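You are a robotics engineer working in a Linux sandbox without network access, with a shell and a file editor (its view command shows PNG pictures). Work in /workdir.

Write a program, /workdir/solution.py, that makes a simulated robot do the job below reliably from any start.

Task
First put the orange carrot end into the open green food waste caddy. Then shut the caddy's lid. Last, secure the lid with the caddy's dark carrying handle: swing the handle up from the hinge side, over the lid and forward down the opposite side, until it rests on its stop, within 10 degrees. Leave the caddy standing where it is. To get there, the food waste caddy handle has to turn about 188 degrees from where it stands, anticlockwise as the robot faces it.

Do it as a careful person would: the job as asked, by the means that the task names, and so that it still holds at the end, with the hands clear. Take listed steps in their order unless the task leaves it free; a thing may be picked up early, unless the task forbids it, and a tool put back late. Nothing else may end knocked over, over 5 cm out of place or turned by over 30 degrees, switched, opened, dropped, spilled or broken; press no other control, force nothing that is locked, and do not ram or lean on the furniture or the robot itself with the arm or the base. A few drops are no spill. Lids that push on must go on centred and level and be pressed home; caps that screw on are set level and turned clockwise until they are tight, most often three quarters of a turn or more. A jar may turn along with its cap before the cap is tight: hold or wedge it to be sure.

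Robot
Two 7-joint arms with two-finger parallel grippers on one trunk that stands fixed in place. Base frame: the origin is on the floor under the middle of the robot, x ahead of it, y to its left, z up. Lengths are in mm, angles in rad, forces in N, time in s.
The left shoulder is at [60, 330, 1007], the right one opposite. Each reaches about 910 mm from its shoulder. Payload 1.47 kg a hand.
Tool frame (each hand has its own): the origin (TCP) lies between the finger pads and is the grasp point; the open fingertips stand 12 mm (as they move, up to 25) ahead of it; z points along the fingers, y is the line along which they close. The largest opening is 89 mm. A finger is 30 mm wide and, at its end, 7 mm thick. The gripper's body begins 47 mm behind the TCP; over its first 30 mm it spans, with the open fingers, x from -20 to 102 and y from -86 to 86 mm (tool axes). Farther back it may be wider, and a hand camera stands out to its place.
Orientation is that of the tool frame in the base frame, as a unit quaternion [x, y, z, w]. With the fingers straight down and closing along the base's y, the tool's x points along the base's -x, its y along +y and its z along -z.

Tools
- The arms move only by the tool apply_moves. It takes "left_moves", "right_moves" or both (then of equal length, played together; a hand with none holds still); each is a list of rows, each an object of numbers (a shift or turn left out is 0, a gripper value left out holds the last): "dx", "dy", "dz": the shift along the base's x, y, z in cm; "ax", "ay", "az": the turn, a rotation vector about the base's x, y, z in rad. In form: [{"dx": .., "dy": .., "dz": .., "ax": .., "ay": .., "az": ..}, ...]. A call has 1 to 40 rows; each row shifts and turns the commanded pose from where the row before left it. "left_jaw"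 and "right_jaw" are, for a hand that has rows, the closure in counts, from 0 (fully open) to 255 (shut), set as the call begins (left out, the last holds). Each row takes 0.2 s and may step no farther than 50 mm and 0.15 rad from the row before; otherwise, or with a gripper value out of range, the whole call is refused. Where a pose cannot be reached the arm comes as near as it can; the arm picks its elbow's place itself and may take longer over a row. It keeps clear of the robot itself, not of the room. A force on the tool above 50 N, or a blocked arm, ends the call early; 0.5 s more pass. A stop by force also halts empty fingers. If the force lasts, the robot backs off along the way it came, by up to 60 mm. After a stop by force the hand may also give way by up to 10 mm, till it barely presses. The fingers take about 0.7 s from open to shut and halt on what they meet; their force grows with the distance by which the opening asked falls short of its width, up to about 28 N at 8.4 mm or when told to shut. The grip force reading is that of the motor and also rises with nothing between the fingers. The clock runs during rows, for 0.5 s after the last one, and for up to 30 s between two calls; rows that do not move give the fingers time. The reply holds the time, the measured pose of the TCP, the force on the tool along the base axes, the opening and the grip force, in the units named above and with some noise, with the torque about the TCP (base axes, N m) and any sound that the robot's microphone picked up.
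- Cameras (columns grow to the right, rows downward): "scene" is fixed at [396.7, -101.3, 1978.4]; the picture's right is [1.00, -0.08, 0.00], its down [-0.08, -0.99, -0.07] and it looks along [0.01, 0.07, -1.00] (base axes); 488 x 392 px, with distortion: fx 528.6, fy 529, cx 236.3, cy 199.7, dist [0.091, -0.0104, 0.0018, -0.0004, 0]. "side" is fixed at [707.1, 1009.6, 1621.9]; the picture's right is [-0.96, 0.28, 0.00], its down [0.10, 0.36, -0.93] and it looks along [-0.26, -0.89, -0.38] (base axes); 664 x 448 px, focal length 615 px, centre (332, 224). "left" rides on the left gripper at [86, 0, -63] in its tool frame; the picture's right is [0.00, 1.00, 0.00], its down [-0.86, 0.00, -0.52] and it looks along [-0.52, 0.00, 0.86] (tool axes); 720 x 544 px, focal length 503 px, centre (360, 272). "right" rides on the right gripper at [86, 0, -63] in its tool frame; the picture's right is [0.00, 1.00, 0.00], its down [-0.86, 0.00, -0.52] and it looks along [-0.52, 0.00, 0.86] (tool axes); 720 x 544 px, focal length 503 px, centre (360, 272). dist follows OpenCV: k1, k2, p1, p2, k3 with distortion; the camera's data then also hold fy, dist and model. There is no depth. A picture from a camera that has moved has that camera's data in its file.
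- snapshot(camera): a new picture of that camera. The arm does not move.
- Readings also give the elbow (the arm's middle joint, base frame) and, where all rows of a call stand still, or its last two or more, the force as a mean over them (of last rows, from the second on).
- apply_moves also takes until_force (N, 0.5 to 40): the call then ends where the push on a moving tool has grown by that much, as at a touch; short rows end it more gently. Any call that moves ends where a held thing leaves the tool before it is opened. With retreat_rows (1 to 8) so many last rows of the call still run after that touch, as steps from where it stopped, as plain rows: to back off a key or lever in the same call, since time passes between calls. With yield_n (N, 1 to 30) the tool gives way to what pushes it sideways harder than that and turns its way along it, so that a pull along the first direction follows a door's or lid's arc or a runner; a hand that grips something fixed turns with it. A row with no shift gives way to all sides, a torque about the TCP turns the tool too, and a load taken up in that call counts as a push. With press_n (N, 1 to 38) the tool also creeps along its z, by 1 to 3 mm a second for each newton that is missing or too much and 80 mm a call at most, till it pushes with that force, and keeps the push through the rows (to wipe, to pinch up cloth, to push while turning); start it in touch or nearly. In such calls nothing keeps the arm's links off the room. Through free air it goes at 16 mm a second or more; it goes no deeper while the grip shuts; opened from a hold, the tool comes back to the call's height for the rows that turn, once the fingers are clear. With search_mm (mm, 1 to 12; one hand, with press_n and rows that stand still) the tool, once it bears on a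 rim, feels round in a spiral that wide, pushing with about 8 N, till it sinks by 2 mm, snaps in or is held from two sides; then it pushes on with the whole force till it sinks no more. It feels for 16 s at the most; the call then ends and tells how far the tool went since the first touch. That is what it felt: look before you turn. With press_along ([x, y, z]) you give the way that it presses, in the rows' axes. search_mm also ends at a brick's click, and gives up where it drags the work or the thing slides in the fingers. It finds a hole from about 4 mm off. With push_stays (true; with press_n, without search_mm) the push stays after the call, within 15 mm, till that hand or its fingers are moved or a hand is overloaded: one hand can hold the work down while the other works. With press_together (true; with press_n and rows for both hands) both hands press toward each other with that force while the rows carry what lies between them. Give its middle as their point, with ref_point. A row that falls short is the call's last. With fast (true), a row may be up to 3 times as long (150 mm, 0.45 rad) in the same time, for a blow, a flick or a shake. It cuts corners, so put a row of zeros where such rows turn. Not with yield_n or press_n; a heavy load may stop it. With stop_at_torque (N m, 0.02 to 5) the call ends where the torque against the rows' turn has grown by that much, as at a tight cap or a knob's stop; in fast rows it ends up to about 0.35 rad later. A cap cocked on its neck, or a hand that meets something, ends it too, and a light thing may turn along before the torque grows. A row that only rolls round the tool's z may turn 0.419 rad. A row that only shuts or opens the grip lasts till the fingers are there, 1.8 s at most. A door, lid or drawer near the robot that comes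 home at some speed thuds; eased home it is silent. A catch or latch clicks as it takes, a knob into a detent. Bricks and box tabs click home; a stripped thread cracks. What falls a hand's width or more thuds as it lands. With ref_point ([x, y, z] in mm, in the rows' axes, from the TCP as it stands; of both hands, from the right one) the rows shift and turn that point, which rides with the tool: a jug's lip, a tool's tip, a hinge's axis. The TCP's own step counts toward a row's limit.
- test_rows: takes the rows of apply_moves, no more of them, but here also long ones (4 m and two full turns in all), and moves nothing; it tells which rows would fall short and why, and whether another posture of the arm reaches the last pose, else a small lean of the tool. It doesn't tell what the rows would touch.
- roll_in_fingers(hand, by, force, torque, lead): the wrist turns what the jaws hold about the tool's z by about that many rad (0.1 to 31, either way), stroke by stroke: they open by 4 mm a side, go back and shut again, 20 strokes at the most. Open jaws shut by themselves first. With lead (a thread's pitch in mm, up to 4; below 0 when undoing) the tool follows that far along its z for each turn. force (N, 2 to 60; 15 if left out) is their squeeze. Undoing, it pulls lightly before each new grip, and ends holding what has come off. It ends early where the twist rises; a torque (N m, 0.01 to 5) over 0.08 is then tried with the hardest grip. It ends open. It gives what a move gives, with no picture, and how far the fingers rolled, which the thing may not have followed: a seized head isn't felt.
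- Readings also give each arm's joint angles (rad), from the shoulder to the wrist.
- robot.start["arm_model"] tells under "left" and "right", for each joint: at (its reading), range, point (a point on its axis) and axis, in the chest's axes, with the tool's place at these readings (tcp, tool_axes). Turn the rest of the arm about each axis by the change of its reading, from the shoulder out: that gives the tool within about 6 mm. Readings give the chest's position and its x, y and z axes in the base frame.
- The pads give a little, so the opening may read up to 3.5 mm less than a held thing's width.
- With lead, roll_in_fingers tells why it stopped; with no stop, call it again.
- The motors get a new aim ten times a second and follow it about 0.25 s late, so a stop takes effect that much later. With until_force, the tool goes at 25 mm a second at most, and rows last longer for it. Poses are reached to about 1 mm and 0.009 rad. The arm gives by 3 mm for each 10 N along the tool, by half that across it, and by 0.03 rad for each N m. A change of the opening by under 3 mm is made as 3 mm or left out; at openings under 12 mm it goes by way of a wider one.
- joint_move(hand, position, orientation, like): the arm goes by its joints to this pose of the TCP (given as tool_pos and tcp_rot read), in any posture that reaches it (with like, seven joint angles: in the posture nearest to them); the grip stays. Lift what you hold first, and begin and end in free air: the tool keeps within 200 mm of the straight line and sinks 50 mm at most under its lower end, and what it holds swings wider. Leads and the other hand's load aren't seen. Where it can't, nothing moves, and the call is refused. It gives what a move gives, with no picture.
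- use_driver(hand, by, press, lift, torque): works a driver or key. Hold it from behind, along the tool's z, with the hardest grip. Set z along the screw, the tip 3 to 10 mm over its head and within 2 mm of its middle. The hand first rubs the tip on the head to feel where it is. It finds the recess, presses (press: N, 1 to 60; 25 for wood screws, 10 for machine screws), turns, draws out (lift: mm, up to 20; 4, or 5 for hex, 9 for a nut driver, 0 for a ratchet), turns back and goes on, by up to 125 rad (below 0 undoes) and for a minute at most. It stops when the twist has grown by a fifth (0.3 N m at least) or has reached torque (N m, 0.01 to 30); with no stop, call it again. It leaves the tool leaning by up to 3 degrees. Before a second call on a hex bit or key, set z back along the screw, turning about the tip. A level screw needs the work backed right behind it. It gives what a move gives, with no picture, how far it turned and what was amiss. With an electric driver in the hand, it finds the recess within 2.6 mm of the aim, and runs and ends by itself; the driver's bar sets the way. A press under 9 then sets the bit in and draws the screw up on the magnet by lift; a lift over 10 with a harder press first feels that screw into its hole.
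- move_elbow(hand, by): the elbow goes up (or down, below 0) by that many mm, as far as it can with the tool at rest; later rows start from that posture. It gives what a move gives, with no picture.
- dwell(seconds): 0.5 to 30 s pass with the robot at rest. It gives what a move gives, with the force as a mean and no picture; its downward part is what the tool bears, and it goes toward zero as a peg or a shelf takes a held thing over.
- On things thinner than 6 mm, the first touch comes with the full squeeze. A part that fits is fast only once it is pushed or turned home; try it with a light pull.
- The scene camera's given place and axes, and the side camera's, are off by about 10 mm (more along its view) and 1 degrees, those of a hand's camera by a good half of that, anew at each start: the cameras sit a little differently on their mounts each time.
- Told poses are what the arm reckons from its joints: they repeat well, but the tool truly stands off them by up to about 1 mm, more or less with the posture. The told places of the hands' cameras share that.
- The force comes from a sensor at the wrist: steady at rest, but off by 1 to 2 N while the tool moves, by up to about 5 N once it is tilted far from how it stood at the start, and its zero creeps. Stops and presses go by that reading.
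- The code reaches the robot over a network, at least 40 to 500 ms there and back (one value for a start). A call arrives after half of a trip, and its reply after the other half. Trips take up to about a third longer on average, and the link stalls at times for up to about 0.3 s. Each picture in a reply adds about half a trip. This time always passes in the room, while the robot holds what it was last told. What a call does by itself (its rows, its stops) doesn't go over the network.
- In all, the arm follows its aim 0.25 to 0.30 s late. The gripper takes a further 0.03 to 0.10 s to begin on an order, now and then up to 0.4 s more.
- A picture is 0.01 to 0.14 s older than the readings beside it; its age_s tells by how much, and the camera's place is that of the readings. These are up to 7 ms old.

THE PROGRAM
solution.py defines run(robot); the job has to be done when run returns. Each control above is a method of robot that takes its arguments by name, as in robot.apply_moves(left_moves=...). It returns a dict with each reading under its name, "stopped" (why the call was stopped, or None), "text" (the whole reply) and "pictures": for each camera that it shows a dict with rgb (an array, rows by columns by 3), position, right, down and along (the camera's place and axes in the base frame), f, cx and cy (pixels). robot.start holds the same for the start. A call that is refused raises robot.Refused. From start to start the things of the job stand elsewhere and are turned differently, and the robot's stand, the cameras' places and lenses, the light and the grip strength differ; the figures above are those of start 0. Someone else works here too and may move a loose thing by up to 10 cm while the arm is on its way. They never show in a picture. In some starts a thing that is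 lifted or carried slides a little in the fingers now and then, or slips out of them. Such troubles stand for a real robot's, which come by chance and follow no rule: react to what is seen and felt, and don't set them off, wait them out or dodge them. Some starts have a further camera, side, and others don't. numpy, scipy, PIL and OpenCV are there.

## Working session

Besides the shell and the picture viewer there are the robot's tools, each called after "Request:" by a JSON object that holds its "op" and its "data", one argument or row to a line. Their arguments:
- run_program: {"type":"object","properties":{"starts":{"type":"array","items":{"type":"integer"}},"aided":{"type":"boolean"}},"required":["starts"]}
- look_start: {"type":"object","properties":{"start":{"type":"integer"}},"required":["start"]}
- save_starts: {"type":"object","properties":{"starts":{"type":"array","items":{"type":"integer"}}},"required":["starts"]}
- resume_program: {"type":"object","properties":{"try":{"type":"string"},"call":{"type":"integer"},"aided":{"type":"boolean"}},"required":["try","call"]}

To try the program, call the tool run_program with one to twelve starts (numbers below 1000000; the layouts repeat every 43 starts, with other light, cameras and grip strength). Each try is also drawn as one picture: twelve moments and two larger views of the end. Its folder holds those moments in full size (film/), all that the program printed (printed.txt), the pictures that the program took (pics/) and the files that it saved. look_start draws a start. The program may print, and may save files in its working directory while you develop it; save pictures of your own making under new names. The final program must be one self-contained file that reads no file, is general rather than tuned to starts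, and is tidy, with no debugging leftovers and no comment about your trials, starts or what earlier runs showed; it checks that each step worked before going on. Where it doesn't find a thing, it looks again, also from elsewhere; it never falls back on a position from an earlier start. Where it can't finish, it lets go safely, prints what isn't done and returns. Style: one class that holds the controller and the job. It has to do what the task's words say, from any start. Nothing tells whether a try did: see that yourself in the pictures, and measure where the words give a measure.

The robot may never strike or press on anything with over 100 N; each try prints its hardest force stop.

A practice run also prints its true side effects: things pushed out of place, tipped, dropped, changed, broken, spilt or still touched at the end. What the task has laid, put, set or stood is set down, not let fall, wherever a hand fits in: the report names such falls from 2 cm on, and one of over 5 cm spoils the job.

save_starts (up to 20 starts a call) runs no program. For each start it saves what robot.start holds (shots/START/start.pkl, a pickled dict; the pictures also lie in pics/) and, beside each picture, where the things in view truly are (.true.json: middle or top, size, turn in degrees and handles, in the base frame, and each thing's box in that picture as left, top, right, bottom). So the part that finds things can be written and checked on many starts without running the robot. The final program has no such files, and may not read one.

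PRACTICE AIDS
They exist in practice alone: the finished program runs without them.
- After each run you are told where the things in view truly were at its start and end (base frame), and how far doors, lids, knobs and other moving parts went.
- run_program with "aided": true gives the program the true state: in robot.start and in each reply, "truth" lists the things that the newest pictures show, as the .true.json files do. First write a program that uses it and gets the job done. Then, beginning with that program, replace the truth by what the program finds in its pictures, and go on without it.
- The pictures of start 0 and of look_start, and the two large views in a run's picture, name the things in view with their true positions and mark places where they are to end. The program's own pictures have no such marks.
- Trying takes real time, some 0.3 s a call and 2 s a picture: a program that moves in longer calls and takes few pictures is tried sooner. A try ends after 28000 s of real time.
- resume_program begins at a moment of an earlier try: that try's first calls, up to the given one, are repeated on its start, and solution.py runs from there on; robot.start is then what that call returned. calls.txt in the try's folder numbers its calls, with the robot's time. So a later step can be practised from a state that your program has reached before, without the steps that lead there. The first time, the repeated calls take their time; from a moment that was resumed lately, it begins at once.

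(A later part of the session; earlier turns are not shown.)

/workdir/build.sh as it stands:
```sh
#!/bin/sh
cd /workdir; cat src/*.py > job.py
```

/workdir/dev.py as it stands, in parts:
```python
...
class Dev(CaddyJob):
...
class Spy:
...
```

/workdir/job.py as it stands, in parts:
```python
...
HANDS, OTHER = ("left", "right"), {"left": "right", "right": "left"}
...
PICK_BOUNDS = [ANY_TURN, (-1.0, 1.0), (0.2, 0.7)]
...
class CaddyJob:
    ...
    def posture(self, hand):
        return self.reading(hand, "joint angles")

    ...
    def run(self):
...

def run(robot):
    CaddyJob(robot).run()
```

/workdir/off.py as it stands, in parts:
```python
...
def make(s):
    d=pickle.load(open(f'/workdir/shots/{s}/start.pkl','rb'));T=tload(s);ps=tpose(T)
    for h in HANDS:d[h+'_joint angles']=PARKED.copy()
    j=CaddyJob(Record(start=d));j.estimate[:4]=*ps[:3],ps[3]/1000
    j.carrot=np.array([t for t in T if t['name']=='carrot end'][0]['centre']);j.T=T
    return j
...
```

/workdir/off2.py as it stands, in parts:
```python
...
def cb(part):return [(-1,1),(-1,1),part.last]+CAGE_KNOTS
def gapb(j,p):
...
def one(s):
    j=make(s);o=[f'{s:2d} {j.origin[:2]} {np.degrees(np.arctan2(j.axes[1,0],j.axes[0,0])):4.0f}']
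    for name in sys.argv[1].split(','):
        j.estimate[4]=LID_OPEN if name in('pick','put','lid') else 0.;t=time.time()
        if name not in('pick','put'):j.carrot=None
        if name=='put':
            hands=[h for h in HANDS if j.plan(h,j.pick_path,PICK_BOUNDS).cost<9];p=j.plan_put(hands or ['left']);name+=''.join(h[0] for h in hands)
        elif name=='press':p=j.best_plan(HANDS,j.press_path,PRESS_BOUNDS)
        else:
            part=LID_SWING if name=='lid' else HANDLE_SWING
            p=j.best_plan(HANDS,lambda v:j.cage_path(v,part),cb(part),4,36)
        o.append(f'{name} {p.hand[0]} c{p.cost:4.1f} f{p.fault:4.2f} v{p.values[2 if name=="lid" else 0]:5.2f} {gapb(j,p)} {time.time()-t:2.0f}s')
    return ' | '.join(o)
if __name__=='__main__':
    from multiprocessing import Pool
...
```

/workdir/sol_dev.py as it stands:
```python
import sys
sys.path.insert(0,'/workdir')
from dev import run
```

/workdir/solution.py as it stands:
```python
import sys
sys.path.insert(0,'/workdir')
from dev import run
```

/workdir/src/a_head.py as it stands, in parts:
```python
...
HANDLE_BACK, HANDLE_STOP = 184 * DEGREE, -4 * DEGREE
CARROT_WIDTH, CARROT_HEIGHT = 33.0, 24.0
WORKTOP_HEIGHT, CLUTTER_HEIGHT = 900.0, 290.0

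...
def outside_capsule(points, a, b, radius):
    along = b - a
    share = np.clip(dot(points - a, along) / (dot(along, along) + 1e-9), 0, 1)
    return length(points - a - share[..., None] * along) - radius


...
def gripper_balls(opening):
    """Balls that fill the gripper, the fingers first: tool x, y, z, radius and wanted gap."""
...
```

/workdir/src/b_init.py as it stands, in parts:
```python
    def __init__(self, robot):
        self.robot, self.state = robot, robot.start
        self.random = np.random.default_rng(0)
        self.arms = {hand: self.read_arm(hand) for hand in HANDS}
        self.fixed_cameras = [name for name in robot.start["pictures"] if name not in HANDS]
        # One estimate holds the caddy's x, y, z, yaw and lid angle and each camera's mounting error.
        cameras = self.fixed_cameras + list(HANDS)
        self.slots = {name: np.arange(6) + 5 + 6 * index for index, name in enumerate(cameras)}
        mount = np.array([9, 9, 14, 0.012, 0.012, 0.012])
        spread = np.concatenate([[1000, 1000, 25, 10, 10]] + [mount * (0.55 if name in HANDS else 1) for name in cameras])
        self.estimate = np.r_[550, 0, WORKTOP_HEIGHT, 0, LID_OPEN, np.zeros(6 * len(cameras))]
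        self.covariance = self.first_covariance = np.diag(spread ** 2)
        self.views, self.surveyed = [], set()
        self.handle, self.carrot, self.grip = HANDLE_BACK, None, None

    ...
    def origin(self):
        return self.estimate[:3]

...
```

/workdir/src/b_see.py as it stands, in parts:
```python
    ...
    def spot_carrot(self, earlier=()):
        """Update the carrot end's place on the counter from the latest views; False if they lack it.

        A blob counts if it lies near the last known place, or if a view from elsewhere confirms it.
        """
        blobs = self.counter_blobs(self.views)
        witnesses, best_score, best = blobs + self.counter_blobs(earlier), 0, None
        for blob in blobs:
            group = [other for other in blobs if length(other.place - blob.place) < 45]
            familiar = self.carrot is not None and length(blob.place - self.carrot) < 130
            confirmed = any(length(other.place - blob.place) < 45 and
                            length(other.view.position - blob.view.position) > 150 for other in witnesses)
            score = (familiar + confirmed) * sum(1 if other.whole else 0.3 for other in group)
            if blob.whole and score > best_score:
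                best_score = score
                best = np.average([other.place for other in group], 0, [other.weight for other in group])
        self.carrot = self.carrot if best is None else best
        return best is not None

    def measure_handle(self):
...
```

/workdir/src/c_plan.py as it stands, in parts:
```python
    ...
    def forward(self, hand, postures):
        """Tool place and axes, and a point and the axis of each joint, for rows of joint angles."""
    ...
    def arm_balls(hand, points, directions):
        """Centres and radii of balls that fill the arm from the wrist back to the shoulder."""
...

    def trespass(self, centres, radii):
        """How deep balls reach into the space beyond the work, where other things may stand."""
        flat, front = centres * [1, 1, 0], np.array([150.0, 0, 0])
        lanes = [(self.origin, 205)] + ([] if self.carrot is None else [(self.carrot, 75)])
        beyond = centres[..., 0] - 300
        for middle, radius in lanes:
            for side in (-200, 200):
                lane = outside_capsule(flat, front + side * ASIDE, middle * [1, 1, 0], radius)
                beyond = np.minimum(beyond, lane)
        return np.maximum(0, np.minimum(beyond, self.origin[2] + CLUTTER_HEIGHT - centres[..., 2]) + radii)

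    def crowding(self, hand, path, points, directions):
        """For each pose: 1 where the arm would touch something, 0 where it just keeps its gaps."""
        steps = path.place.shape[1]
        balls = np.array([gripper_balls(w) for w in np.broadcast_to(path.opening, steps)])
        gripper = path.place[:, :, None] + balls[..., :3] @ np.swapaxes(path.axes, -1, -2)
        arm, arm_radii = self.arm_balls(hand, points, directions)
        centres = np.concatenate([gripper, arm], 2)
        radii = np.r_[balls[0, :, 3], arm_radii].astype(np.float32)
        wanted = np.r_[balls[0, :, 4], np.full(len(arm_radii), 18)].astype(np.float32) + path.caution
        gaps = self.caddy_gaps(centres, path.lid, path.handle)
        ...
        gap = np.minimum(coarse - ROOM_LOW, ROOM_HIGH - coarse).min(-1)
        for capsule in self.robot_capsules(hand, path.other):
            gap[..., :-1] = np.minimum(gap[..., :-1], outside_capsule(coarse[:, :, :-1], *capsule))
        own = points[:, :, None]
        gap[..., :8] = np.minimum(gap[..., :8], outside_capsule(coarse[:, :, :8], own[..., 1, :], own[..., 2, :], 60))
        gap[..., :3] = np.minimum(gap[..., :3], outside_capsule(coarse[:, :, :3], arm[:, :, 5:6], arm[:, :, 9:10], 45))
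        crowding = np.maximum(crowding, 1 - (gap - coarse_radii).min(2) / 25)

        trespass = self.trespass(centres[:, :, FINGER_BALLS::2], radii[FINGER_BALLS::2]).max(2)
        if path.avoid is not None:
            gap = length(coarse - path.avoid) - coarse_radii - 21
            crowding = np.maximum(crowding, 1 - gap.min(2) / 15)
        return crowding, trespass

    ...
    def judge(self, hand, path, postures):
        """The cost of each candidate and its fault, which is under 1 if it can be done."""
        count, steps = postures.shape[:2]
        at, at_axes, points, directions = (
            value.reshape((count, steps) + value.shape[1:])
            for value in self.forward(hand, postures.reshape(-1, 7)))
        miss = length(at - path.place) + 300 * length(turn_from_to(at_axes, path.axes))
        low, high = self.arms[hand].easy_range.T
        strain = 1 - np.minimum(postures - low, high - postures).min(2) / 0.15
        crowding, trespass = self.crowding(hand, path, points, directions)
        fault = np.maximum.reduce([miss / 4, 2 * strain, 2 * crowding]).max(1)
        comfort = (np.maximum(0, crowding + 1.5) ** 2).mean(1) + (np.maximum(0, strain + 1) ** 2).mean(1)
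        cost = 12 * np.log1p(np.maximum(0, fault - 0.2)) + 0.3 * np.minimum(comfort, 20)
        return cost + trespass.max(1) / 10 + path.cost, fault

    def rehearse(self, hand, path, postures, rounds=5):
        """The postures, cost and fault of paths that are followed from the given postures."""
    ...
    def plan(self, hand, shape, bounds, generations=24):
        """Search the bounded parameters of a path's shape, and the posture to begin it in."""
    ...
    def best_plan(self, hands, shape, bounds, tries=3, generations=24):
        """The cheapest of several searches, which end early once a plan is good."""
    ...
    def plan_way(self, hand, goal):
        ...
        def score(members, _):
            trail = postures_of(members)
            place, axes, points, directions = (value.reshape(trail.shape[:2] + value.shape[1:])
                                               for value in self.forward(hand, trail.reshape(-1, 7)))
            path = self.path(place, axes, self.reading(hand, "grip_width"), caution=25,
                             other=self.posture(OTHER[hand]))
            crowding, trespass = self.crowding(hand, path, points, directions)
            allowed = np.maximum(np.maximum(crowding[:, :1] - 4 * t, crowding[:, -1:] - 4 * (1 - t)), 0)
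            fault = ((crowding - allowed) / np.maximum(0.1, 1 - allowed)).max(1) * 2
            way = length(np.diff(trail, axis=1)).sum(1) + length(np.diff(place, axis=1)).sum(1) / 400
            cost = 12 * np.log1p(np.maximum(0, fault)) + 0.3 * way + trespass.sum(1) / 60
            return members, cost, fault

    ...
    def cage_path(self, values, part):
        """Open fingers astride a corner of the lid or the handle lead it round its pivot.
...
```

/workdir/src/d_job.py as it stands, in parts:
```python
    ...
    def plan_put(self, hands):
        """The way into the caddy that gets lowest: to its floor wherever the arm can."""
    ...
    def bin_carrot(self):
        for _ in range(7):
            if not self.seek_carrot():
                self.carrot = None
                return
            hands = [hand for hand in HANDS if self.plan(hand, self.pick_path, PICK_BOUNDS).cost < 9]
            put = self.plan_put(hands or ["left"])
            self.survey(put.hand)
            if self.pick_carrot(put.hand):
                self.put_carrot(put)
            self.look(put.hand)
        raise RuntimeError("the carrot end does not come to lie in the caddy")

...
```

```bash
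cd /workdir && cat > t.py <<'E'
from off2 import *
def detail(j,p):
    path=p.shape(p.values[None]);Q=j.rehearse(p.hand,path,p.posture[None])[0][0]
    pl,R,P,A=j.forward(p.hand,Q);g=gripper_balls(np.max(path.opening));arm,r=j.arm_balls(p.hand,P,A)
    C=np.concatenate([pl[:,None]+g[:,:3]@np.swapaxes(R,1,2),arm],1);r=np.r_[g[:,3],r]
    t=j.trespass(C,r);k=np.unravel_index(t.argmax(),t.shape)
    cr=j.crowding(p.hand,path,P[None],A[None])[0][0]
    return f"{p.hand} c{p.cost:.1f} f{p.fault:.2f} {p.values} {gapb(j,p)}\n    tres {t.max(1).round().astype(int)} ball {k[1]}/{len(g)} at {C[k].round()} rel {((C[k]-j.origin)@j.axes).round()} crowd {cr.max():.2f}@{cr.argmax()}"
def one(s):
    j=make(s);j.estimate[4]=0;j.carrot=None;o=[str(s)]
    for h in HANDS:
        p=j.best_plan([h],lambda v:j.cage_path(v,HANDLE_SWING),cb(HANDLE_SWING),2,60);o.append(detail(j,p))
    return '\n  '.join(o)
if __name__=='__main__':
    from multiprocessing import Pool
    with Pool(2) as p:
        for r in p.imap(one,eval(sys.argv[1])):print(r,flush=True)
E
cp t.py off3.py; python off3.py '[1,4,5,10,15,22]'
```

```text
1
  left c9.0 f0.31 [-0.74  0.7  -0.07  2.26  0.39  1.39  0.29  1.35 -0.42] bottle 285 tres  87
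    tres [87 81 78 82 82 82 81 76 65 52 44 36 33 32 35 41 49 58 61 69 78 84 82 82 81 72 72] ball 43/57 at [ 531.  213. 1141.] rel [  11. -280.  241.] crowd 0.10@3
  right c8.6 f0.50 [ 0.91  0.67 -0.07  2.4   0.58  0.75  0.51 -0.43 -0.65] bottle -39 tres  78
    tres [59 71 78 77 77 68 43 35 43 34 17  0  0  0  0  0  0  0  0  0  0  0  0  0  0  0  0] ball 48/57 at [ 493. -343. 1114.] rel [-114.  263.  214.] crowd 0.01@24
4
  left c3.7 f0.43 [ 0.79 -0.84 -0.07  2.25  0.44  1.36  0.44  0.64 -0.51] bottle  62 tres   0
    tres [0 0 0 0 0 0 0 0 0 0 0 0 0 0 0 0 0 0 0 0 0 0 0 0 0 0 0] ball 0/57 at [ 325. -264. 1064.] rel [-83. 180. 164.] crowd 0.22@0
  right c8.5 f0.27 [ 0.53  0.47 -0.07  0.83  0.65 -0.19 -0.56 -0.17 -0.35] bottle -40 tres  80
    tres [78 76 80 78 78 79 64 57 34 15  0  0  0  0  0  0  0  0  0  0  0  0  0  0  0  0  0] ball 43/57 at [ 370. -386. 1139.] rel [-211.  202.  239.] crowd 0.10@5
5
  left c9.4 f0.48 [-0.29 -0.87 -0.07  2.4   0.65  0.7   0.42  0.77 -0.6 ] bottle 437 tres  85
    tres [54 70 80 85 85 67 62 47 36 26 10  2  0  0  0  0  0  2 27 20 19 34 48 48 40 38 38] ball 35/57 at [ 743.  315. 1107.] rel [-130. -248.  207.] crowd 0.10@2
  right c5.8 f0.32 [ 0.75 -0.73 -0.07  2.31 -0.    1.78  0.36  0.69 -0.37] bottle   7 tres  57
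    tres [57 52 49 46 46 52 55 56 55 54 53 52 51 50 48 43 35 21  0  0  0  0  0  0  0  0  0] ball 57/57 at [ 428. -274. 1076.] rel [116. 373. 176.] crowd 0.10@3
10
  left c10.7 f0.33 [-0.9   0.27 -0.07  2.26  0.36  1.12  0.36  0.67 -0.46] bottle 195 tres  98
    tres [92 95 96 98 98 98 92 81 67 49 32 27 32 38 43 47 51 53 55 53 58 67 80 80 78 70 82] ball 60/57 at [ 552.  148. 1136.] rel [ 106. -260.  236.] crowd 0.10@3
  right c9.0 f0.96 [ 0.66 -0.98 -0.07  2.26  0.72  1.14  0.75 -0.01 -0.48] bottle  31 tres   8
    tres [1 3 6 8 8 5 1 0 0 0 0 0 0 0 0 0 0 0 0 0 0 0 0 0 0 0 0] ball 45/57 at [ 395. -339. 1128.] rel [-121.  199.  228.] crowd 0.48@11
15
  left c8.6 f0.32 [ 0.61 -0.35 -0.07  1.75  0.45  1.44 -0.35  2.25 -0.36] bottle 999 tres  86
    tres [63 63 63 67 67 79 86 86 81 72 60 47 35 28 28 36 45 52 61 73 78 83 85 85 81 76 79] ball 57/57 at [ 503.  293. 1152.] rel [-105.  370.  252.] crowd 0.09@22
  right c9.3 f0.50 [-0.75 -0.73 -0.07 -0.6   0.6   0.49 -0.39  2.4  -0.64] bottle 999 tres  86
    tres [ 0  0  0  0  0  0  0  0  0  0  0  0  0  0  0  0 11 28 39 47 62 66 86 86 81 71 52] ball 48/57 at [ 770. -313. 1107.] rel [ 130. -249.  207.] crowd 0.05@24
22
  left c11.4 f0.30 [-0.79  0.5  -0.07  2.29  0.27  1.57  0.29  0.91 -0.37] bottle 999 tres 109
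    tres [109 106 102 102 102 103  98 106 106  99  93  88  82  77  73  69  66  65  67  73  82  88  87  87 100  93  93] ball 43/57 at [ 680.  227. 1118.] rel [  25. -285.  218.] crowd 0.10@3
  right c9.1 f0.43 [ 0.67  0.93 -0.07  2.4   0.45  0.52  0.37 -0.07 -0.52] bottle 999 tres  85
    tres [70 84 85 83 83 77 65 56 43 29 10  0  0  0  0  0  0  0  0  0  0  0  0  0  0  0  0] ball 48/57 at [ 626. -341. 1104.] rel [-106.  270.  204.] crowd -0.33@2
```

```bash
cd /workdir && python - <<'E'
s=open('src/c_plan.py').read()
a=s.index("    def trespass");b=s.index("    def crowding")
s=s[:a]+'''    def trespass(self, centres, radii):
        """How deep balls reach into the space beyond the work, where other things may stand.

        Lanes from the robot to the caddy and to the carrot end count as clear, and so does the
        space above the crockery around the place where the carrot end was first found.
        """
        flat, height = centres * [1, 1, 0], centres[..., 2] - self.origin[2]

        def beside(first_y, last, radius):
            return outside_capsule(flat, np.array([150.0, first_y, 0]), last * [1, 1, 0], radius)

        depths = [centres[..., 0] - 300, BOTTLE_HEIGHT - height]
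        for middle, radius in ((self.origin, 205), (self.carrot, 85)):
            if middle is not None:
                depths += [beside(first_y, middle, radius) for first_y in (-200, 200)]
        if self.work_area is not None:
            depths.append(np.maximum(beside(self.work_area[1], self.work_area, 300), CROCKERY_HEIGHT - height))
        return np.maximum(0, np.minimum.reduce(depths) + radii)

'''+s[b:]
s=s.replace("trespass.max(1) / 10 + path.cost","trespass.max(1) / 6 + path.cost").replace("trespass.sum(1) / 60","trespass.sum(1) / 40")
open('src/c_plan.py','w').write(s)
s=open('src/a_head.py').read()
s=s.replace("WORKTOP_HEIGHT, CLUTTER_HEIGHT = 900.0, 290.0","WORKTOP_HEIGHT, CROCKERY_HEIGHT, BOTTLE_HEIGHT = 900.0, 110.0, 295.0")
open('src/a_head.py','w').write(s)
s=open('src/b_init.py').read()
s=s.replace("self.handle, self.carrot, self.grip = HANDLE_BACK, None, None","self.handle, self.carrot, self.work_area, self.grip = HANDLE_BACK, None, None, None")
open('src/b_init.py','w').write(s)
s=open('src/b_see.py').read()
s=s.replace("        self.carrot = self.carrot if best is None else best\n","        self.carrot = self.carrot if best is None else best\n        self.work_area = best if self.work_area is None else self.work_area\n")
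open('src/b_see.py','w').write(s)
s=open('off.py').read()
s=s.replace(";j.T=T",";j.T=list({t['name']:t for t in T}.values());j.work_area=j.carrot")
open('off.py','w').write(s)
E
./build.sh; (timeout 2500 python off2.py handle,put 'range(30)' > /tmp/h.txt 2>&1 &) ; sleep 570; cat /tmp/h.txt
```

```text
multiprocessing.pool.RemoteTraceback: 
"""
Traceback (most recent call last):
  File "/workdir/off2.py", line 19, in one
    hands=[h for h in HANDS if j.plan(h,j.pick_path,PICK_BOUNDS).cost<9];p=j.plan_put(hands or ['left']);name+=''.join(h[0] for h in hands)
                               ~~~~~~^^^^^^^^^^^^^^^^^^^^^^^^^^^
  File "/workdir/job.py", line 707, in plan
    best, cost, fault = self.evolve(population, np.r_[np.full(7, 0.4), (high - low) / 5], score, generations)
                        ~~~~~~~~~~~^^^^^^^^^^^^^^^^^^^^^^^^^^^^^^^^^^^^^^^^^^^^^^^^^^^^^^^^^^^^^^^^^^^^^^^^^^
  File "/workdir/job.py", line 678, in evolve
    members, cost, fault = score(population, True)
                           ~~~~~^^^^^^^^^^^^^^^^^^
  File "/workdir/job.py", line 701, in score
    trail, cost, fault = self.rehearse(hand, shape(values), members[:, :7], 18 if fresh else 5)
                                             ~~~~~^^^^^^^^
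  File "/workdir/job.py", line 790, in pick_path
    place = placed(self.carrot, axes, vectors(9 * np.clip(pitch / 0.7, -1, 1), 0, tip - 9))
  File "/workdir/job.py", line 99, in placed
    return point - (axes @ on_tool[..., None])[..., 0]
           ~~~~~~^~~~~~~~~~~~~~~~~~~~~~~~~~~~~~~~~~~~~
TypeError: unsupported operand type(s) for -: 'NoneType' and 'float'
"""

The above exception was the direct cause of the following exception:

Traceback (most recent call last):
  File "/workdir/off2.py", line 29, in <module>
    for r in p.imap(one,eval(sys.argv[2])):print(r,flush=True)
             ~~~~~~^^^^^^^^^^^^^^^^^^^^^^^
TypeError: unsupported operand type(s) for -: 'NoneType' and 'float'
```

```bash
cd /workdir && sed -i "s/        if name not in('pick','put'):j.carrot=None/        j.carrot=j.work_area if name in('pick','put') else None/; s/        elif name=='press'/        elif name=='pick':p=j.best_plan([p.hand],j.pick_path,PICK_BOUNDS)\n        elif name=='press'/" off2.py && timeout 575 python off2.py handle 'range(30)'
```

```text
 0 [499. -57.]   71 | handle r c 0.5 f0.22 v 0.77 bottle 999 tres   0 12s
 1 [460. -58.]  163 | handle l c 0.7 f0.30 v-0.29 bottle 296 tres   8 13s
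 2 [523.  36.]  -68 | handle l c 0.5 f0.23 v-0.48 bottle 158 tres   0 12s
 3 [548.  36.] -147 | handle l c 0.5 f0.22 v-0.89 bottle 278 tres   0 12s
 4 [ 439. -102.]  120 | handle l c 4.2 f0.46 v 0.61 bottle  62 tres   0 39s
 5 [585.  83.]  174 | handle l c 0.6 f0.34 v-0.78 bottle 325 tres   0 13s
 6 [684. 113.]   31 | handle l c 0.5 f0.39 v 0.83 bottle 462 tres   3 13s
 7 [614.  -4.]  -35 | handle l c 0.7 f0.38 v-0.21 bottle  69 tres   0 12s
 8 [ 585. -109.] -177 | handle l c 0.5 f0.32 v-0.66 bottle 999 tres   0 13s
 9 [467. -38.] -128 | handle l c 0.5 f0.20 v-0.90 bottle 271 tres   0 13s
10 [ 447. -112.]  136 | handle l c 4.3 f0.50 v-0.75 bottle 218 tres  23 39s
11 [438. -37.]  127 | handle l c 0.9 f0.31 v 0.48 bottle 113 tres   0 15s
12 [513.  11.]   71 | handle l c 0.5 f0.18 v 0.51 bottle 223 tres   0 16s
13 [588.  54.] -131 | handle l c 0.5 f0.21 v-0.60 bottle 247 tres   1 13s
14 [537.  32.]  -40 | handle l c 0.6 f0.33 v-0.37 bottle  91 tres   0 12s
15 [627. -71.]    3 | handle l c 0.5 f0.32 v 0.40 bottle 999 tres   9 12s
16 [576.  71.]   54 | handle l c 0.6 f0.24 v 0.41 bottle 245 tres  22 12s
17 [ 611. -122.]   40 | handle r c 0.5 f0.29 v 0.42 bottle 999 tres   0 12s
18 [ 548. -227.]  169 | handle l c 3.9 f0.32 v-0.45 bottle 999 tres  20 36s
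19 [ 624. -182.]    4 | handle l c 0.6 f0.35 v 0.47 bottle 999 tres   0 12s
20 [ 710. -124.]   39 | handle l c 0.5 f0.25 v 0.42 bottle 999 tres   0 12s
21 [452. -59.]  103 | handle l c 0.7 f0.30 v 0.67 bottle 148 tres   0 13s
22 [612. -51.]  161 | handle l c 0.7 f0.38 v-0.60 bottle 999 tres   0 12s
23 [ 631. -192.]   14 | handle l c 0.4 f0.19 v 0.95 bottle 999 tres   3 12s
24 [549. -64.]  126 | handle l c 0.7 f0.30 v 0.48 bottle  83 tres   0 12s
25 [501.  23.] -140 | handle l c 0.5 f0.18 v-0.47 bottle 254 tres   0 12s
26 [583.   2.] -137 | handle l c 0.5 f0.19 v-0.13 bottle 192 tres   0 13s
27 [585.   8.]  -36 | handle l c 0.6 f0.36 v-0.56 bottle  78 tres   0 12s
28 [613. -73.]   62 | handle r c 0.5 f0.24 v 0.53 bottle 999 tres   0 13s
29 [565.  73.]   82 | handle r c 0.5 f0.27 v 0.98 bottle 188 tres   0 13s
```

```bash
cd /workdir && sed -i 's/FINGER_BALLS::2\], radii\[FINGER_BALLS::2\]/FINGER_BALLS:], radii[FINGER_BALLS:]/' src/c_plan.py && ./build.sh && timeout 3000 python off2.py put,pick,lid 'range(30)' > /tmp/h.txt 2>&1; cat /tmp/h.txt
```

```text
 0 [499. -57.]   71 | putlr l c 0.1 f0.04 v 0.00 bottle 999 tres   0 13s | pick l c 0.3 f0.16 v-1.18 bottle 999 tres   0  1s | lid l c 0.6 f0.14 v 0.16 bottle 999 tres   0  9s
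 1 [460. -58.]  163 | putlr r c 0.1 f0.10 v 0.00 bottle  95 tres   0 13s | pick r c 0.4 f0.17 v 3.50 bottle 144 tres   0  1s | lid r c 0.7 f0.14 v 0.16 bottle 107 tres   0  9s
 2 [523.  36.]  -68 | putl l c 0.2 f0.06 v 0.00 bottle 208 tres   0  8s | pick l c 0.3 f0.16 v-2.97 bottle 546 tres   0  1s | lid r c 0.6 f0.11 v 0.16 bottle  66 tres   0  9s
 3 [548.  36.] -147 | putl l c 0.1 f0.05 v 0.00 bottle 311 tres   0  8s | pick l c 0.3 f0.16 v-2.91 bottle 617 tres   0  1s | lid l c 0.6 f0.12 v 0.16 bottle 277 tres   0  9s
 4 [ 439. -102.]  120 | putl l c 0.2 f0.06 v 0.00 bottle 157 tres   0  8s | pick l c 0.2 f0.16 v-2.99 bottle 571 tres   0  1s | lid r c 0.6 f0.15 v 0.16 bottle  72 tres   0  9s
 5 [585.  83.]  174 | putl l c 0.1 f0.04 v 0.00 bottle 290 tres   0  8s | pick l c 0.5 f0.12 v-3.02 bottle 519 tres   0  1s | lid r c 0.7 f0.18 v 0.16 bottle 113 tres   0  9s
 6 [684. 113.]   31 | putl l c 0.2 f0.04 v 0.00 bottle 341 tres   0  8s | pick l c 1.3 f0.17 v 3.28 bottle 568 tres   0  1s | lid l c 0.7 f0.13 v 0.17 bottle 428 tres   0  9s
 7 [614.  -4.]  -35 | putl l c 7.6 f0.90 v 6.58 bottle 230 tres   0 73s | pick l c 0.3 f0.16 v 3.30 bottle 567 tres   0  2s | lid r c 0.8 f0.17 v 0.19 bottle  67 tres   0 10s
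 8 [ 585. -109.] -177 | putlr r c 0.1 f0.04 v 0.00 bottle 999 tres   0 13s | pick r c 0.2 f0.17 v-2.38 bottle 999 tres   0  1s | lid l c 0.7 f0.19 v 0.16 bottle 999 tres   0  9s
 9 [467. -38.] -128 | putl l c 0.1 f0.10 v 0.00 bottle 226 tres   0  8s | pick l c 0.2 f0.16 v 3.07 bottle 447 tres   0  1s | lid l c 0.6 f0.15 v 0.17 bottle 247 tres   0  9s
10 [ 447. -112.]  136 | putlr r c 0.2 f0.07 v 0.00 bottle  79 tres   0 13s | pick r c 6.4 f0.37 v-2.42 bottle 270 tres  13  4s | lid r c 0.6 f0.13 v 0.16 bottle  73 tres   0  9s
11 [438. -37.]  127 | putlr r c 0.1 f0.08 v 0.00 bottle 155 tres   0 13s | pick r c 0.4 f0.24 v 3.50 bottle 141 tres   0  1s | lid r c 0.6 f0.14 v 0.17 bottle 111 tres   0  9s
12 [513.  11.]   71 | putlr l c 0.2 f0.10 v 0.00 bottle 235 tres   0 13s | pick l c 0.2 f0.15 v 3.23 bottle 476 tres   0  1s | lid l c 0.6 f0.11 v 0.17 bottle 213 tres   0 10s
13 [588.  54.] -131 | putl l c 0.2 f0.04 v 0.00 bottle 283 tres   0  8s | pick l c 2.9 f0.18 v 1.84 bottle 484 tres  12  3s | lid l c 0.6 f0.11 v 0.16 bottle 242 tres   0  9s
14 [537.  32.]  -40 | putl l c 3.2 f0.33 v 0.00 bottle 287 tres   5 13s | pick l c 0.2 f0.16 v-2.88 bottle 629 tres   0  2s | lid r c 0.7 f0.19 v 0.17 bottle  93 tres   0 10s
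15 [627. -71.]    3 | putlr l c 0.3 f0.05 v 0.00 bottle 999 tres   0 13s | pick l c 0.3 f0.27 v 3.49 bottle 999 tres   0  2s | lid l c 0.8 f0.17 v 0.19 bottle 999 tres   0 10s
16 [576.  71.]   54 | putl l c 0.1 f0.04 v 0.00 bottle 302 tres   0  8s | pick l c 2.0 f0.28 v 1.71 bottle 401 tres   8  2s | lid l c 0.6 f0.20 v 0.17 bottle 319 tres   0  9s
17 [ 611. -122.]   40 | putlr l c 0.3 f0.09 v 0.00 bottle 999 tres   0 13s | pick l c 0.2 f0.16 v 2.92 bottle 999 tres   0  2s | lid r c 0.8 f0.21 v 0.17 bottle 999 tres   0 10s
18 [ 548. -227.]  169 | putlr r c 0.1 f0.05 v 0.00 bottle 999 tres   0 13s | pick r c 0.2 f0.16 v-2.18 bottle 999 tres   0  1s | lid r c 0.8 f0.23 v 0.15 bottle 999 tres   0  9s
19 [ 624. -182.]    4 | putlr l c 4.7 f0.60 v 0.00 bottle 999 tres   0 100s | pick l c 0.2 f0.15 v-3.28 bottle 999 tres   0  2s | lid l c 0.7 f0.16 v 0.18 bottle 999 tres   0 10s
20 [ 710. -124.]   39 | putlr l c 3.3 f0.46 v 0.00 bottle 999 tres   0 22s | pick l c 0.2 f0.15 v-3.14 bottle 999 tres   0  2s | lid l c 0.7 f0.11 v 0.17 bottle 999 tres   0 10s
21 [452. -59.]  103 | putlr l c 0.1 f0.05 v 0.00 bottle 145 tres   0 13s | pick l c 0.2 f0.15 v 3.11 bottle 385 tres   0  1s | lid r c 0.6 f0.14 v 0.17 bottle 127 tres   0 10s
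22 [612. -51.]  161 | putlr r c 0.2 f0.11 v 0.00 bottle 999 tres   0 12s | pick r c 3.2 f0.20 v 2.83 bottle 999 tres   9  3s | lid r c 0.7 f0.16 v 0.16 bottle 999 tres   0  9s
23 [ 631. -192.]   14 | putlr l c 2.1 f0.32 v 0.00 bottle 999 tres   0 33s | pick l c 0.2 f0.15 v-3.18 bottle 999 tres   0  1s | lid l c 0.7 f0.12 v 0.18 bottle 999 tres   0  9s
24 [549. -64.]  126 | putlr r c 0.1 f0.07 v 0.00 bottle 116 tres   0 13s | pick r c 0.6 f0.13 v 3.21 bottle 221 tres   0  1s | lid r c 0.6 f0.13 v 0.16 bottle  94 tres   0 10s
25 [501.  23.] -140 | putl l c 0.1 f0.06 v 0.00 bottle 294 tres   0  8s | pick l c 0.2 f0.18 v 2.64 bottle 525 tres   0  1s | lid l c 0.7 f0.12 v 0.16 bottle 317 tres   0 10s
26 [583.   2.] -137 | putl l c 0.1 f0.04 v 0.00 bottle 270 tres   0  8s | pick l c 0.4 f0.12 v-2.91 bottle 612 tres   0  2s | lid l c 0.8 f0.12 v 0.17 bottle 319 tres   0 10s
27 [585.   8.]  -36 | putl l c 3.5 f0.45 v 0.00 bottle 260 tres   0 13s | pick l c 0.6 f0.12 v-2.98 bottle 573 tres   0  2s | lid r c 0.8 f0.39 v 0.18 bottle  82 tres   0 10s
28 [613. -73.]   62 | putlr l c 0.2 f0.06 v 0.00 bottle 999 tres   0 13s | pick l c 0.2 f0.16 v 3.14 bottle 999 tres   0  2s | lid r c 0.7 f0.19 v 0.17 bottle 999 tres   0 10s
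29 [565.  73.]   82 | putl l c 0.1 f0.06 v 0.00 bottle 325 tres   0  8s | pick l c 0.2 f0.17 v-3.12 bottle 473 tres   0  2s | lid l c 0.6 f0.10 v 0.17 bottle 248 tres   0  9s
```

```bash
cd /workdir && python - <<'E'
s=open('src/d_job.py').read()
s=s.replace('''            hands = [hand for hand in HANDS if self.plan(hand, self.pick_path, PICK_BOUNDS).cost < 9]
            put = self.plan_put(hands or ["left"])
''','''            costs = {hand: self.plan(hand, self.pick_path, PICK_BOUNDS).cost for hand in HANDS}
            put = self.plan_put([hand for hand in HANDS if costs[hand] < min(costs.values()) + 3])
''')
open('src/d_job.py','w').write(s)
E
./build.sh; cat > rep.py <<'E'
import sys,glob,re
for a in sys.argv[1:]:
  for d in sorted(glob.glob(f'runs/{a}*')):
    L=open(d+'/printed.txt').read().splitlines();print('==',d,len(L))
    for l in L:
        m=re.search(r'o \[(.*?)\] yaw (\S+) lid (\S+).*\| T \[(.*?)\] yaw (\S+) lid (\S+) h (\S+)',l)
        if m:
            o=[float(x) for x in m[1].split()];t=[float(x) for x in m[4].split(',')]
            e=max(abs(o[0]-t[0]),abs(o[1]-t[1]),abs(o[2]-900));y=abs((float(m[2])+90-float(m[5])+180)%360-180)
            dl=abs(float(m[3])-float(m[6])) if m[6]!='None' else 0
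            if ' True ' in l and (e<2.5 and y<1.5 and dl<1.5 or float(re.search(r'sd \[\s*(\S+)',l)[1])>1.5):continue
        elif re.search(r'hop_along \w+ True|adapt ok|Done:|press_lid True|carrot_in_caddy',l):continue
        elif 'best_plan' in l:
            c=re.search(r'best_plan (\S+) (\w+) cost (\S+) fault (\S+)',l)
            if float(c[3])<2:continue
        elif re.search(r'move \w+ True.*stop None \[\]',l):continue
        elif re.search(r'apply_moves \d+ \[\]',l):continue
        elif 'HOP' in l and max(map(float,re.search(r'\[(.*)\]',l)[1].split()))<0.3 and float(l.split()[-1])<0.25:continue
        print(l[:210])
E
```

```text
(no output)
```

Request:
{"op": "run_program", "data": {
  "starts": [1,7],
  "aided": true
}}

```text
start 1: the program ran to its end; ended at 218 s after 94 calls; force stops 0; side effects: none; picture: runs/020_start1/film.png
truly, at the start (base frame, mm): carrot end middle [604.0, 198.0, 912.0], turned -30.0 degrees; food waste caddy middle [460.0, -58.0, 994.0], turned -107.0 degrees; food waste caddy lid middle [584.0, -96.0, 1179.0], turned to 108.0 degrees (shut 0.0, open 108.0); food waste caddy handle middle [549.0, -85.0, 1053.0], turned to -94.0 degrees (shut -94.0, open 94.0); spray bottle trigger middle [493.0, -318.0, 1125.0], turned to -0.0 degrees (shut 0.0, open 20.0); limescale spray trigger middle [608.0, -316.0, 1125.0], turned to -0.0 degrees (shut 0.0, open 20.0); spray bottle middle [523.0, -339.0, 1035.0], turned -35.0 degrees; limescale spray middle [636.0, -339.0, 1035.0], turned -39.0 degrees
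truly, at the end (base frame, mm): food waste caddy middle [461.0, -59.0, 994.0], turned -106.0 degrees; food waste caddy lid middle [460.0, -58.0, 1095.0], turned to -0.0 degrees (shut 0.0, open 108.0); food waste caddy handle middle [371.0, -33.0, 1053.0], turned to 94.0 degrees (shut -94.0, open 94.0); spray bottle trigger middle [493.0, -318.0, 1125.0], turned to -0.0 degrees (shut 0.0, open 20.0); spray bottle middle [523.0, -339.0, 1035.0], turned -35.0 degrees; limescale spray trigger middle [608.0, -316.0, 1125.0], turned to -0.0 degrees (shut 0.0, open 20.0)
truly, parts that move: food waste caddy lid turns from 0 (shut) to 108 (open) degrees: 108 at the start, -0 to 108 on the way, -0 at the end; food waste caddy handle turns from -94 (shut) to 94 (open) degrees: -94 at the start, -94 to 94 on the way, 94 at the end; spray bottle trigger turns from 0 (shut) to 20 (open) degrees: -0 at the start, -0 to -0 on the way, -0 at the end; limescale spray trigger turns from 0 (shut) to 20 (open) degrees: -0 at the start, -0 to -0 on the way, -0 at the end; top kitchen unit drawer slides from 0 (shut) to 460 (open) mm: 0 at the start, 0 to 0 on the way, 0 at the end; second kitchen unit drawer slides from 0 (shut) to 460 (open) mm: 0 at the start, 0 to 0 on the way, 0 at the end; pan cupboard door turns from 0 (shut) to 108 (open) degrees: 0 at the start, 0 to 0 on the way, 0 at the end
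ok ('right',) True o [460.37 -57.61 899.87] yaw 162.8 lid 108.0 sd [0.82 0.78 1.02] | T [460.0, -58.0, 994.0] yaw -107.0 lid 108.0 h -94.0 (0.2s)
[ 102.7] carrot_in_caddy True (0.0s)
Done: put the carrot end into the caddy
[ 102.7] best_plan <lambda> right cost 0.6 fault 0.14 v [0.46 0.12 0.16 0.63 0.59 0.13] q [-0.   -0.19  0.06  1.46  0.37  1.36 -0.91] (10.2s)
[ 117.3] hop_along right True dq 0.05  (0.0s)
[ 118.4] look ('right',) True o [460.29 -57.62 899.71] yaw 162.8 lid 108.0 sd [0.72 0.67 0.99] | T [460.0, -58.0, 994.0] yaw -107.0 lid 108.0 h -94.0 (0.3s)
[ 118.4] adapt ok (1.4s)
[ 140.7] move right True miss [ 0.22 -0.03  0.85] F [ 0.4 -0.4  0.8] w 42.8 stop None [] (0.0s)
[ 141.7] look ('right',) True o [461.82 -58.45 899.77] yaw 163.7 lid 2.8 sd [0.68 0.57 0.81] | T [461.0, -58.0, 994.0] yaw -106.0 lid 2.6 h -94.0 (0.3s)
[ 141.7] best_plan press_path right cost 0.1 fault 0.25 v [-2.02 -0.01  0.78] q [-0.03  0.    0.73  1.36  0.    1.77 -0.42] (1.3s)
[ 148.4] hop_along right True dq 0.02  (0.0s)
[ 149.5] look ('right',) True o [462.92 -57.48 899.52] yaw 163.3 lid 3.1 sd [0.69 0.73 0.75] | T [461.0, -58.0, 994.0] yaw -106.0 lid 2.6 h -94.0 (0.3s)
[ 149.5] adapt ok (0.2s)
[ 153.5] move right True miss [-0.41 -0.6  -0.24] F [ 0.8 -0.4  0.5] w 0.0 stop None [] (0.0s)
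    70 apply_moves 10 [] 1128.5 [-0.9, -1.3, 7.5]
    71 apply_moves 16 ['heard: click'] 1125.7 [-2.1, -1.1, 15.2]
[ 161.5] move right False miss [ 0.39 -0.5  -9.85] F [ 0.5 -0.5  0.2] w 0.0 stop None [] (0.0s)
[ 162.6] look ('right',) True o [463.09 -57.38 899.36] yaw 163.4 lid 0.5 sd [0.68 0.72 0.72] | T [461.0, -58.0, 994.0] yaw -106.0 lid -0.0 h -94.0 (0.3s)
[ 162.6] press_lid True (2.2s)
Done: shut the lid
[ 162.6] best_plan <lambda> left cost 0.7 fault 0.34 v [-0.88  0.74 -0.07  2.17  0.33  1.9 ] q [ 0.15  0.03 -0.06  2.04  1.4   1.07  2.82] (12.2s)
[ 178.6] hop_along right True dq 0.01  (0.0s)
[ 187.0] hop_along left True dq 0.11  (0.0s)
[ 188.1] look ('left',) True o [462.3  -58.25 899.35] yaw 164.0 lid 0.3 sd [0.65 0.63 0.72] | T [461.0, -58.0, 994.0] yaw -106.0 lid -0.0 h -94.0 (0.2s)
[ 188.1] adapt ok (1.7s)
[ 213.8] move left True miss [ 0.22 -0.67 -1.02] F [0.2 0.4 0. ] w 44.4 stop None [] (0.0s)
[ 214.9] look ('left',) True o [461.99 -58.7  899.74] yaw 163.9 lid 0.2 sd [0.56 0.56 0.63] | T [461.0, -59.0, 994.0] yaw -106.0 lid -0.0 h 94.0 (0.3s)
[ 214.9] measure_handle -5.6084388185653875 (0.0s)
Done: swing the handle onto its stop
[ 218.3] hop_along left True dq 0.01  (0.0s)

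start 7: the program ran to its end; ended at 251 s after 101 calls; force stops 0; side effects: none; picture: runs/020_start7/film.png
truly, at the start (base frame, mm): carrot end middle [792.0, 317.0, 912.0], turned -5.0 degrees; food waste caddy middle [614.0, -4.0, 994.0], turned 55.0 degrees; food waste caddy lid middle [507.0, 71.0, 1179.0], turned to 108.0 degrees (shut 0.0, open 108.0); food waste caddy handle middle [537.0, 50.0, 1053.0], turned to -94.0 degrees (shut -94.0, open 94.0); spray bottle trigger middle [529.0, -354.0, 1125.0], turned to -0.0 degrees (shut 0.0, open 20.0); limescale spray trigger middle [643.0, -352.0, 1125.0], turned to -0.0 degrees (shut 0.0, open 20.0); spray bottle middle [559.0, -375.0, 1035.0], turned -35.0 degrees; limescale spray middle [672.0, -375.0, 1035.0], turned -39.0 degrees
truly, at the end (base frame, mm): food waste caddy middle [613.0, -1.0, 994.0], turned 55.0 degrees; food waste caddy lid middle [614.0, -1.0, 1095.0], turned to -0.0 degrees (shut 0.0, open 108.0); food waste caddy handle middle [690.0, -55.0, 1053.0], turned to 94.0 degrees (shut -94.0, open 94.0); spray bottle trigger middle [529.0, -354.0, 1125.0], turned to -0.0 degrees (shut 0.0, open 20.0); spray bottle middle [559.0, -375.0, 1035.0], turned -35.0 degrees; limescale spray trigger middle [643.0, -352.0, 1125.0], turned to -0.0 degrees (shut 0.0, open 20.0)
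truly, parts that move: food waste caddy lid turns from 0 (shut) to 108 (open) degrees: 108 at the start, -0 to 108 on the way, -0 at the end; food waste caddy handle turns from -94 (shut) to 94 (open) degrees: -94 at the start, -94 to 94 on the way, 94 at the end; spray bottle trigger turns from 0 (shut) to 20 (open) degrees: -0 at the start, -0 to -0 on the way, -0 at the end; limescale spray trigger turns from 0 (shut) to 20 (open) degrees: -0 at the start, -0 to -0 on the way, -0 at the end; top kitchen unit drawer slides from 0 (shut) to 460 (open) mm: 0 at the start, 0 to 0 on the way, 0 at the end; second kitchen unit drawer slides from 0 (shut) to 460 (open) mm: 0 at the start, 0 to 0 on the way, 0 at the end
.71 -0.77  0.24  0.66 -0.1   0.97] q [ 0.05 -0.58  0.5   1.8   0.2   1.09 -0.47] (9.8s)
[ 133.8] hop_along left True dq 0.01  (0.0s)
[ 138.5] hop_along right True dq 0.01  (0.0s)
[ 139.6] look ('right',) True o [613.55  -2.93 901.03] yaw 325.2 lid 107.3 sd [0.86 0.83 0.98] | T [614.0, -4.0, 994.0] yaw 55.0 lid 108.0 h -94.0 (0.3s)
[ 139.6] adapt ok (1.2s)
   MOVED 58 apply_moves food waste caddy [614.0, -4.0, 994.0] 55.0 -> [614.0, -2.0, 994.0] 55.0
[ 160.8] move right True miss [ 0.01 -0.21 -0.55] F [-1.8  0.1 -1.4] w 44.5 stop None [] (0.0s)
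[ 162.0] look ('right',) True o [614.02  -0.44 900.84] yaw 324.7 lid 2.5 sd [0.72 0.63 0.73] | T [614.0, -1.0, 994.0] yaw 55.0 lid 2.6 h -94.0 (0.3s)
[ 162.0] best_plan press_path right cost 0.5 fault 0.37 v [ 3.55 -0.4  -6.63] q [ 0.53  0.55 -0.16  0.73  0.09  1.47  0.01] (1.1s)
   HOP 65 crowd [-5.26 -5.23 -5.2  -5.16 -5.12 -5.07 -5.02 -4.96] dq 0.21
[ 170.2] hop_along right True dq 0.06  (0.0s)
[ 171.4] look ('right',) True o [614.16  -0.28 900.73] yaw 324.4 lid 2.7 sd [0.71 0.63 0.72] | T [614.0, -1.0, 994.0] yaw 55.0 lid 2.6 h -94.0 (0.3s)
[ 171.4] adapt ok (0.2s)
[ 175.7] move right True miss [-0.98 -0.11 -0.4 ] F [-1.4  0.9 -0.6] w 0.0 stop None [] (0.0s)
    73 apply_moves 10 [] 1134.4 [-2.2, 0.8, 9.4]
    74 apply_moves 16 ['heard: click'] 1129.7 [-0.8, 0.7, 15.6]
[ 183.9] move right False miss [  0.62  -0.31 -16.69] F [-1.3  0.5 -0.5] w 0.0 stop None [] (0.0s)
[ 185.0] look ('right',) True o [613.9    0.21 900.68] yaw 324.5 lid -0.0 sd [0.72 0.64 0.72] | T [613.0, -1.0, 994.0] yaw 55.0 lid -0.0 h -94.0 (0.3s)
[ 185.0] press_lid True (2.0s)
Done: shut the lid
[ 185.0] best_plan <lambda> left cost 0.6 fault 0.36 v [-0.84  0.27 -0.07  0.92  0.3   1.92] q [-0.25 -0.41  1.43  2.18 -1.03  1.14  0.49] (13.5s)
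   HOP 80 crowd [-4.15 -4.09 -4.03 -3.96 -3.89 -3.83 -3.76 -3.69] dq 0.17
[ 205.1] hop_along right True dq 0.01  (0.0s)
[ 211.8] hop_along left True dq 0.01  (0.0s)
[ 213.0] look ('left',) True o [613.74   0.12 900.61] yaw 324.9 lid -0.0 sd [0.7  0.56 0.59] | T [613.0, -1.0, 994.0] yaw 55.0 lid -0.0 h -94.0 (0.3s)
[ 213.0] adapt ok (1.8s)
[ 239.0] move left True miss [ 0.35 -0.86 -0.15] F [-1.4 -1.1  0.8] w 42.4 stop None [] (0.0s)
[ 240.2] look ('left',) True o [614.18  -0.18 900.59] yaw 324.8 lid -0.2 sd [0.76 0.68 0.59] | T [613.0, -1.0, 994.0] yaw 55.0 lid -0.0 h 94.0 (0.2s)
[ 240.2] measure_handle -3.304981773997552 (0.0s)
Done: swing the handle onto its stop
[ 250.5] hop_along left True dq 0.01  (0.0s)
```

```bash
cd /workdir && python - <<'E'
s=open('dev.py').read()
s=s.replace("def run(robot):\n    s=Spy(robot);s.job=Dev(s)\n    try:s.job.run()\n","def run(robot):\n    import contextlib\n    s=Spy(robot);s.job=Dev(s)\n    try:\n        with open('dev.txt','w') as f,contextlib.redirect_stdout(f):s.job.run()\n")
open('dev.py','w').write(s)
s=open('rep.py').read()
s=s.replace("L=open(d+'/printed.txt')","L=open(d+('/dev.txt' if glob.glob(d+'/dev.txt') else '/printed.txt'))")
open('rep.py','w').write(s)
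E
python rep.py 020; cp job.py solution.py
```

```text
== runs/020_start1 60
[  15.4] spot_carrot True [599.86 201.84 916.31] | T [604.0, 198.0, 912.0] (0.0s)
   BOTTLE hop 18 51
   BOTTLE hop 19 40
   BOTTLE hop 25 39
[  54.5] spot_carrot True [604.51 197.55 911.87] | T [604.0, 198.0, 912.0] (0.0s)
    71 apply_moves 16 ['heard: click'] 1125.7 [-2.1, -1.1, 15.2]
[ 161.5] move right False miss [ 0.39 -0.5  -9.85] F [ 0.5 -0.5  0.2] w 0.0 stop None [] (0.0s)
[ 214.9] measure_handle -5.6084388185653875 (0.0s)
== runs/020_start7 61
[  15.9] spot_carrot True [786.39 319.07 919.15] | T [792.0, 317.0, 912.0] (0.0s)
[  15.9] best_plan put_path left cost 6.4 fault 0.79 v [  0.   -16.23 -18.15  -0.12  -0.4   -4.  ] q [-0.11  0.83  1.27  0.72 -0.58  1.56 -1.04] (45.2s)
[  67.4] spot_carrot True [792.69 315.84 912.7 ] | T [792.0, 317.0, 912.0] (0.0s)
   MOVED 58 apply_moves food waste caddy [614.0, -4.0, 994.0] 55.0 -> [614.0, -2.0, 994.0] 55.0
    74 apply_moves 16 ['heard: click'] 1129.7 [-0.8, 0.7, 15.6]
[ 183.9] move right False miss [  0.62  -0.31 -16.69] F [-1.3  0.5 -0.5] w 0.0 stop None [] (0.0s)
[ 240.2] measure_handle -3.304981773997552 (0.0s)
```

Request:
{"op": "run_program", "data": {
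  "starts": [2]
}}

```text
start 2: the program ran to its end; ended at 227 s after 101 calls; force stops 0; side effects: none; picture: runs/021_start2/film.png
truly, at the start (base frame, mm): carrot end middle [774.0, 325.0, 912.0], turned -172.0 degrees; food waste caddy middle [523.0, 36.0, 994.0], turned 22.0 degrees; food waste caddy lid middle [473.0, 157.0, 1179.0], turned to 108.0 degrees (shut 0.0, open 108.0); food waste caddy handle middle [487.0, 123.0, 1053.0], turned to -94.0 degrees (shut -94.0, open 94.0); spray bottle trigger middle [493.0, -318.0, 1125.0], turned to -0.0 degrees (shut 0.0, open 20.0); limescale spray trigger middle [608.0, -316.0, 1125.0], turned to -0.0 degrees (shut 0.0, open 20.0); spray bottle middle [523.0, -339.0, 1035.0], turned -35.0 degrees; limescale spray middle [636.0, -339.0, 1035.0], turned -39.0 degrees
truly, at the end (base frame, mm): food waste caddy middle [523.0, 38.0, 994.0], turned 22.0 degrees; food waste caddy lid middle [523.0, 37.0, 1095.0], turned to -0.0 degrees (shut 0.0, open 108.0); food waste caddy handle middle [558.0, -49.0, 1053.0], turned to 94.0 degrees (shut -94.0, open 94.0); spray bottle trigger middle [493.0, -318.0, 1125.0], turned to -0.0 degrees (shut 0.0, open 20.0); spray bottle middle [523.0, -339.0, 1035.0], turned -35.0 degrees; limescale spray trigger middle [608.0, -316.0, 1125.0], turned to -0.0 degrees (shut 0.0, open 20.0)
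truly, parts that move: food waste caddy lid turns from 0 (shut) to 108 (open) degrees: 108 at the start, -0 to 108 on the way, -0 at the end; food waste caddy handle turns from -94 (shut) to 94 (open) degrees: -94 at the start, -94 to 94 on the way, 94 at the end; spray bottle trigger turns from 0 (shut) to 20 (open) degrees: -0 at the start, -0 to -0 on the way, -0 at the end; limescale spray trigger turns from 0 (shut) to 20 (open) degrees: -0 at the start, -0 to -0 on the way, -0 at the end
Done: find the caddy
Done: put the carrot end into the caddy
Done: shut the lid
Done: swing the handle onto its stop
```

```bash
cd /workdir && cp sol_dev.py solution.py && sed -i "s/        elif re.search(r'apply_moves/        elif re.search(r'spot_carrot True|move \\\\w+ False.* w 0.0 stop None/',l):continue\n        elif re.search(r'apply_moves/; s/stop None\/',l)/stop None',l)/" rep.py && sed -i "s#stop None/'#stop None'#" rep.py && python rep.py 020
```

```text
sed: -e expression #1, char 116: unknown option to 's'
```

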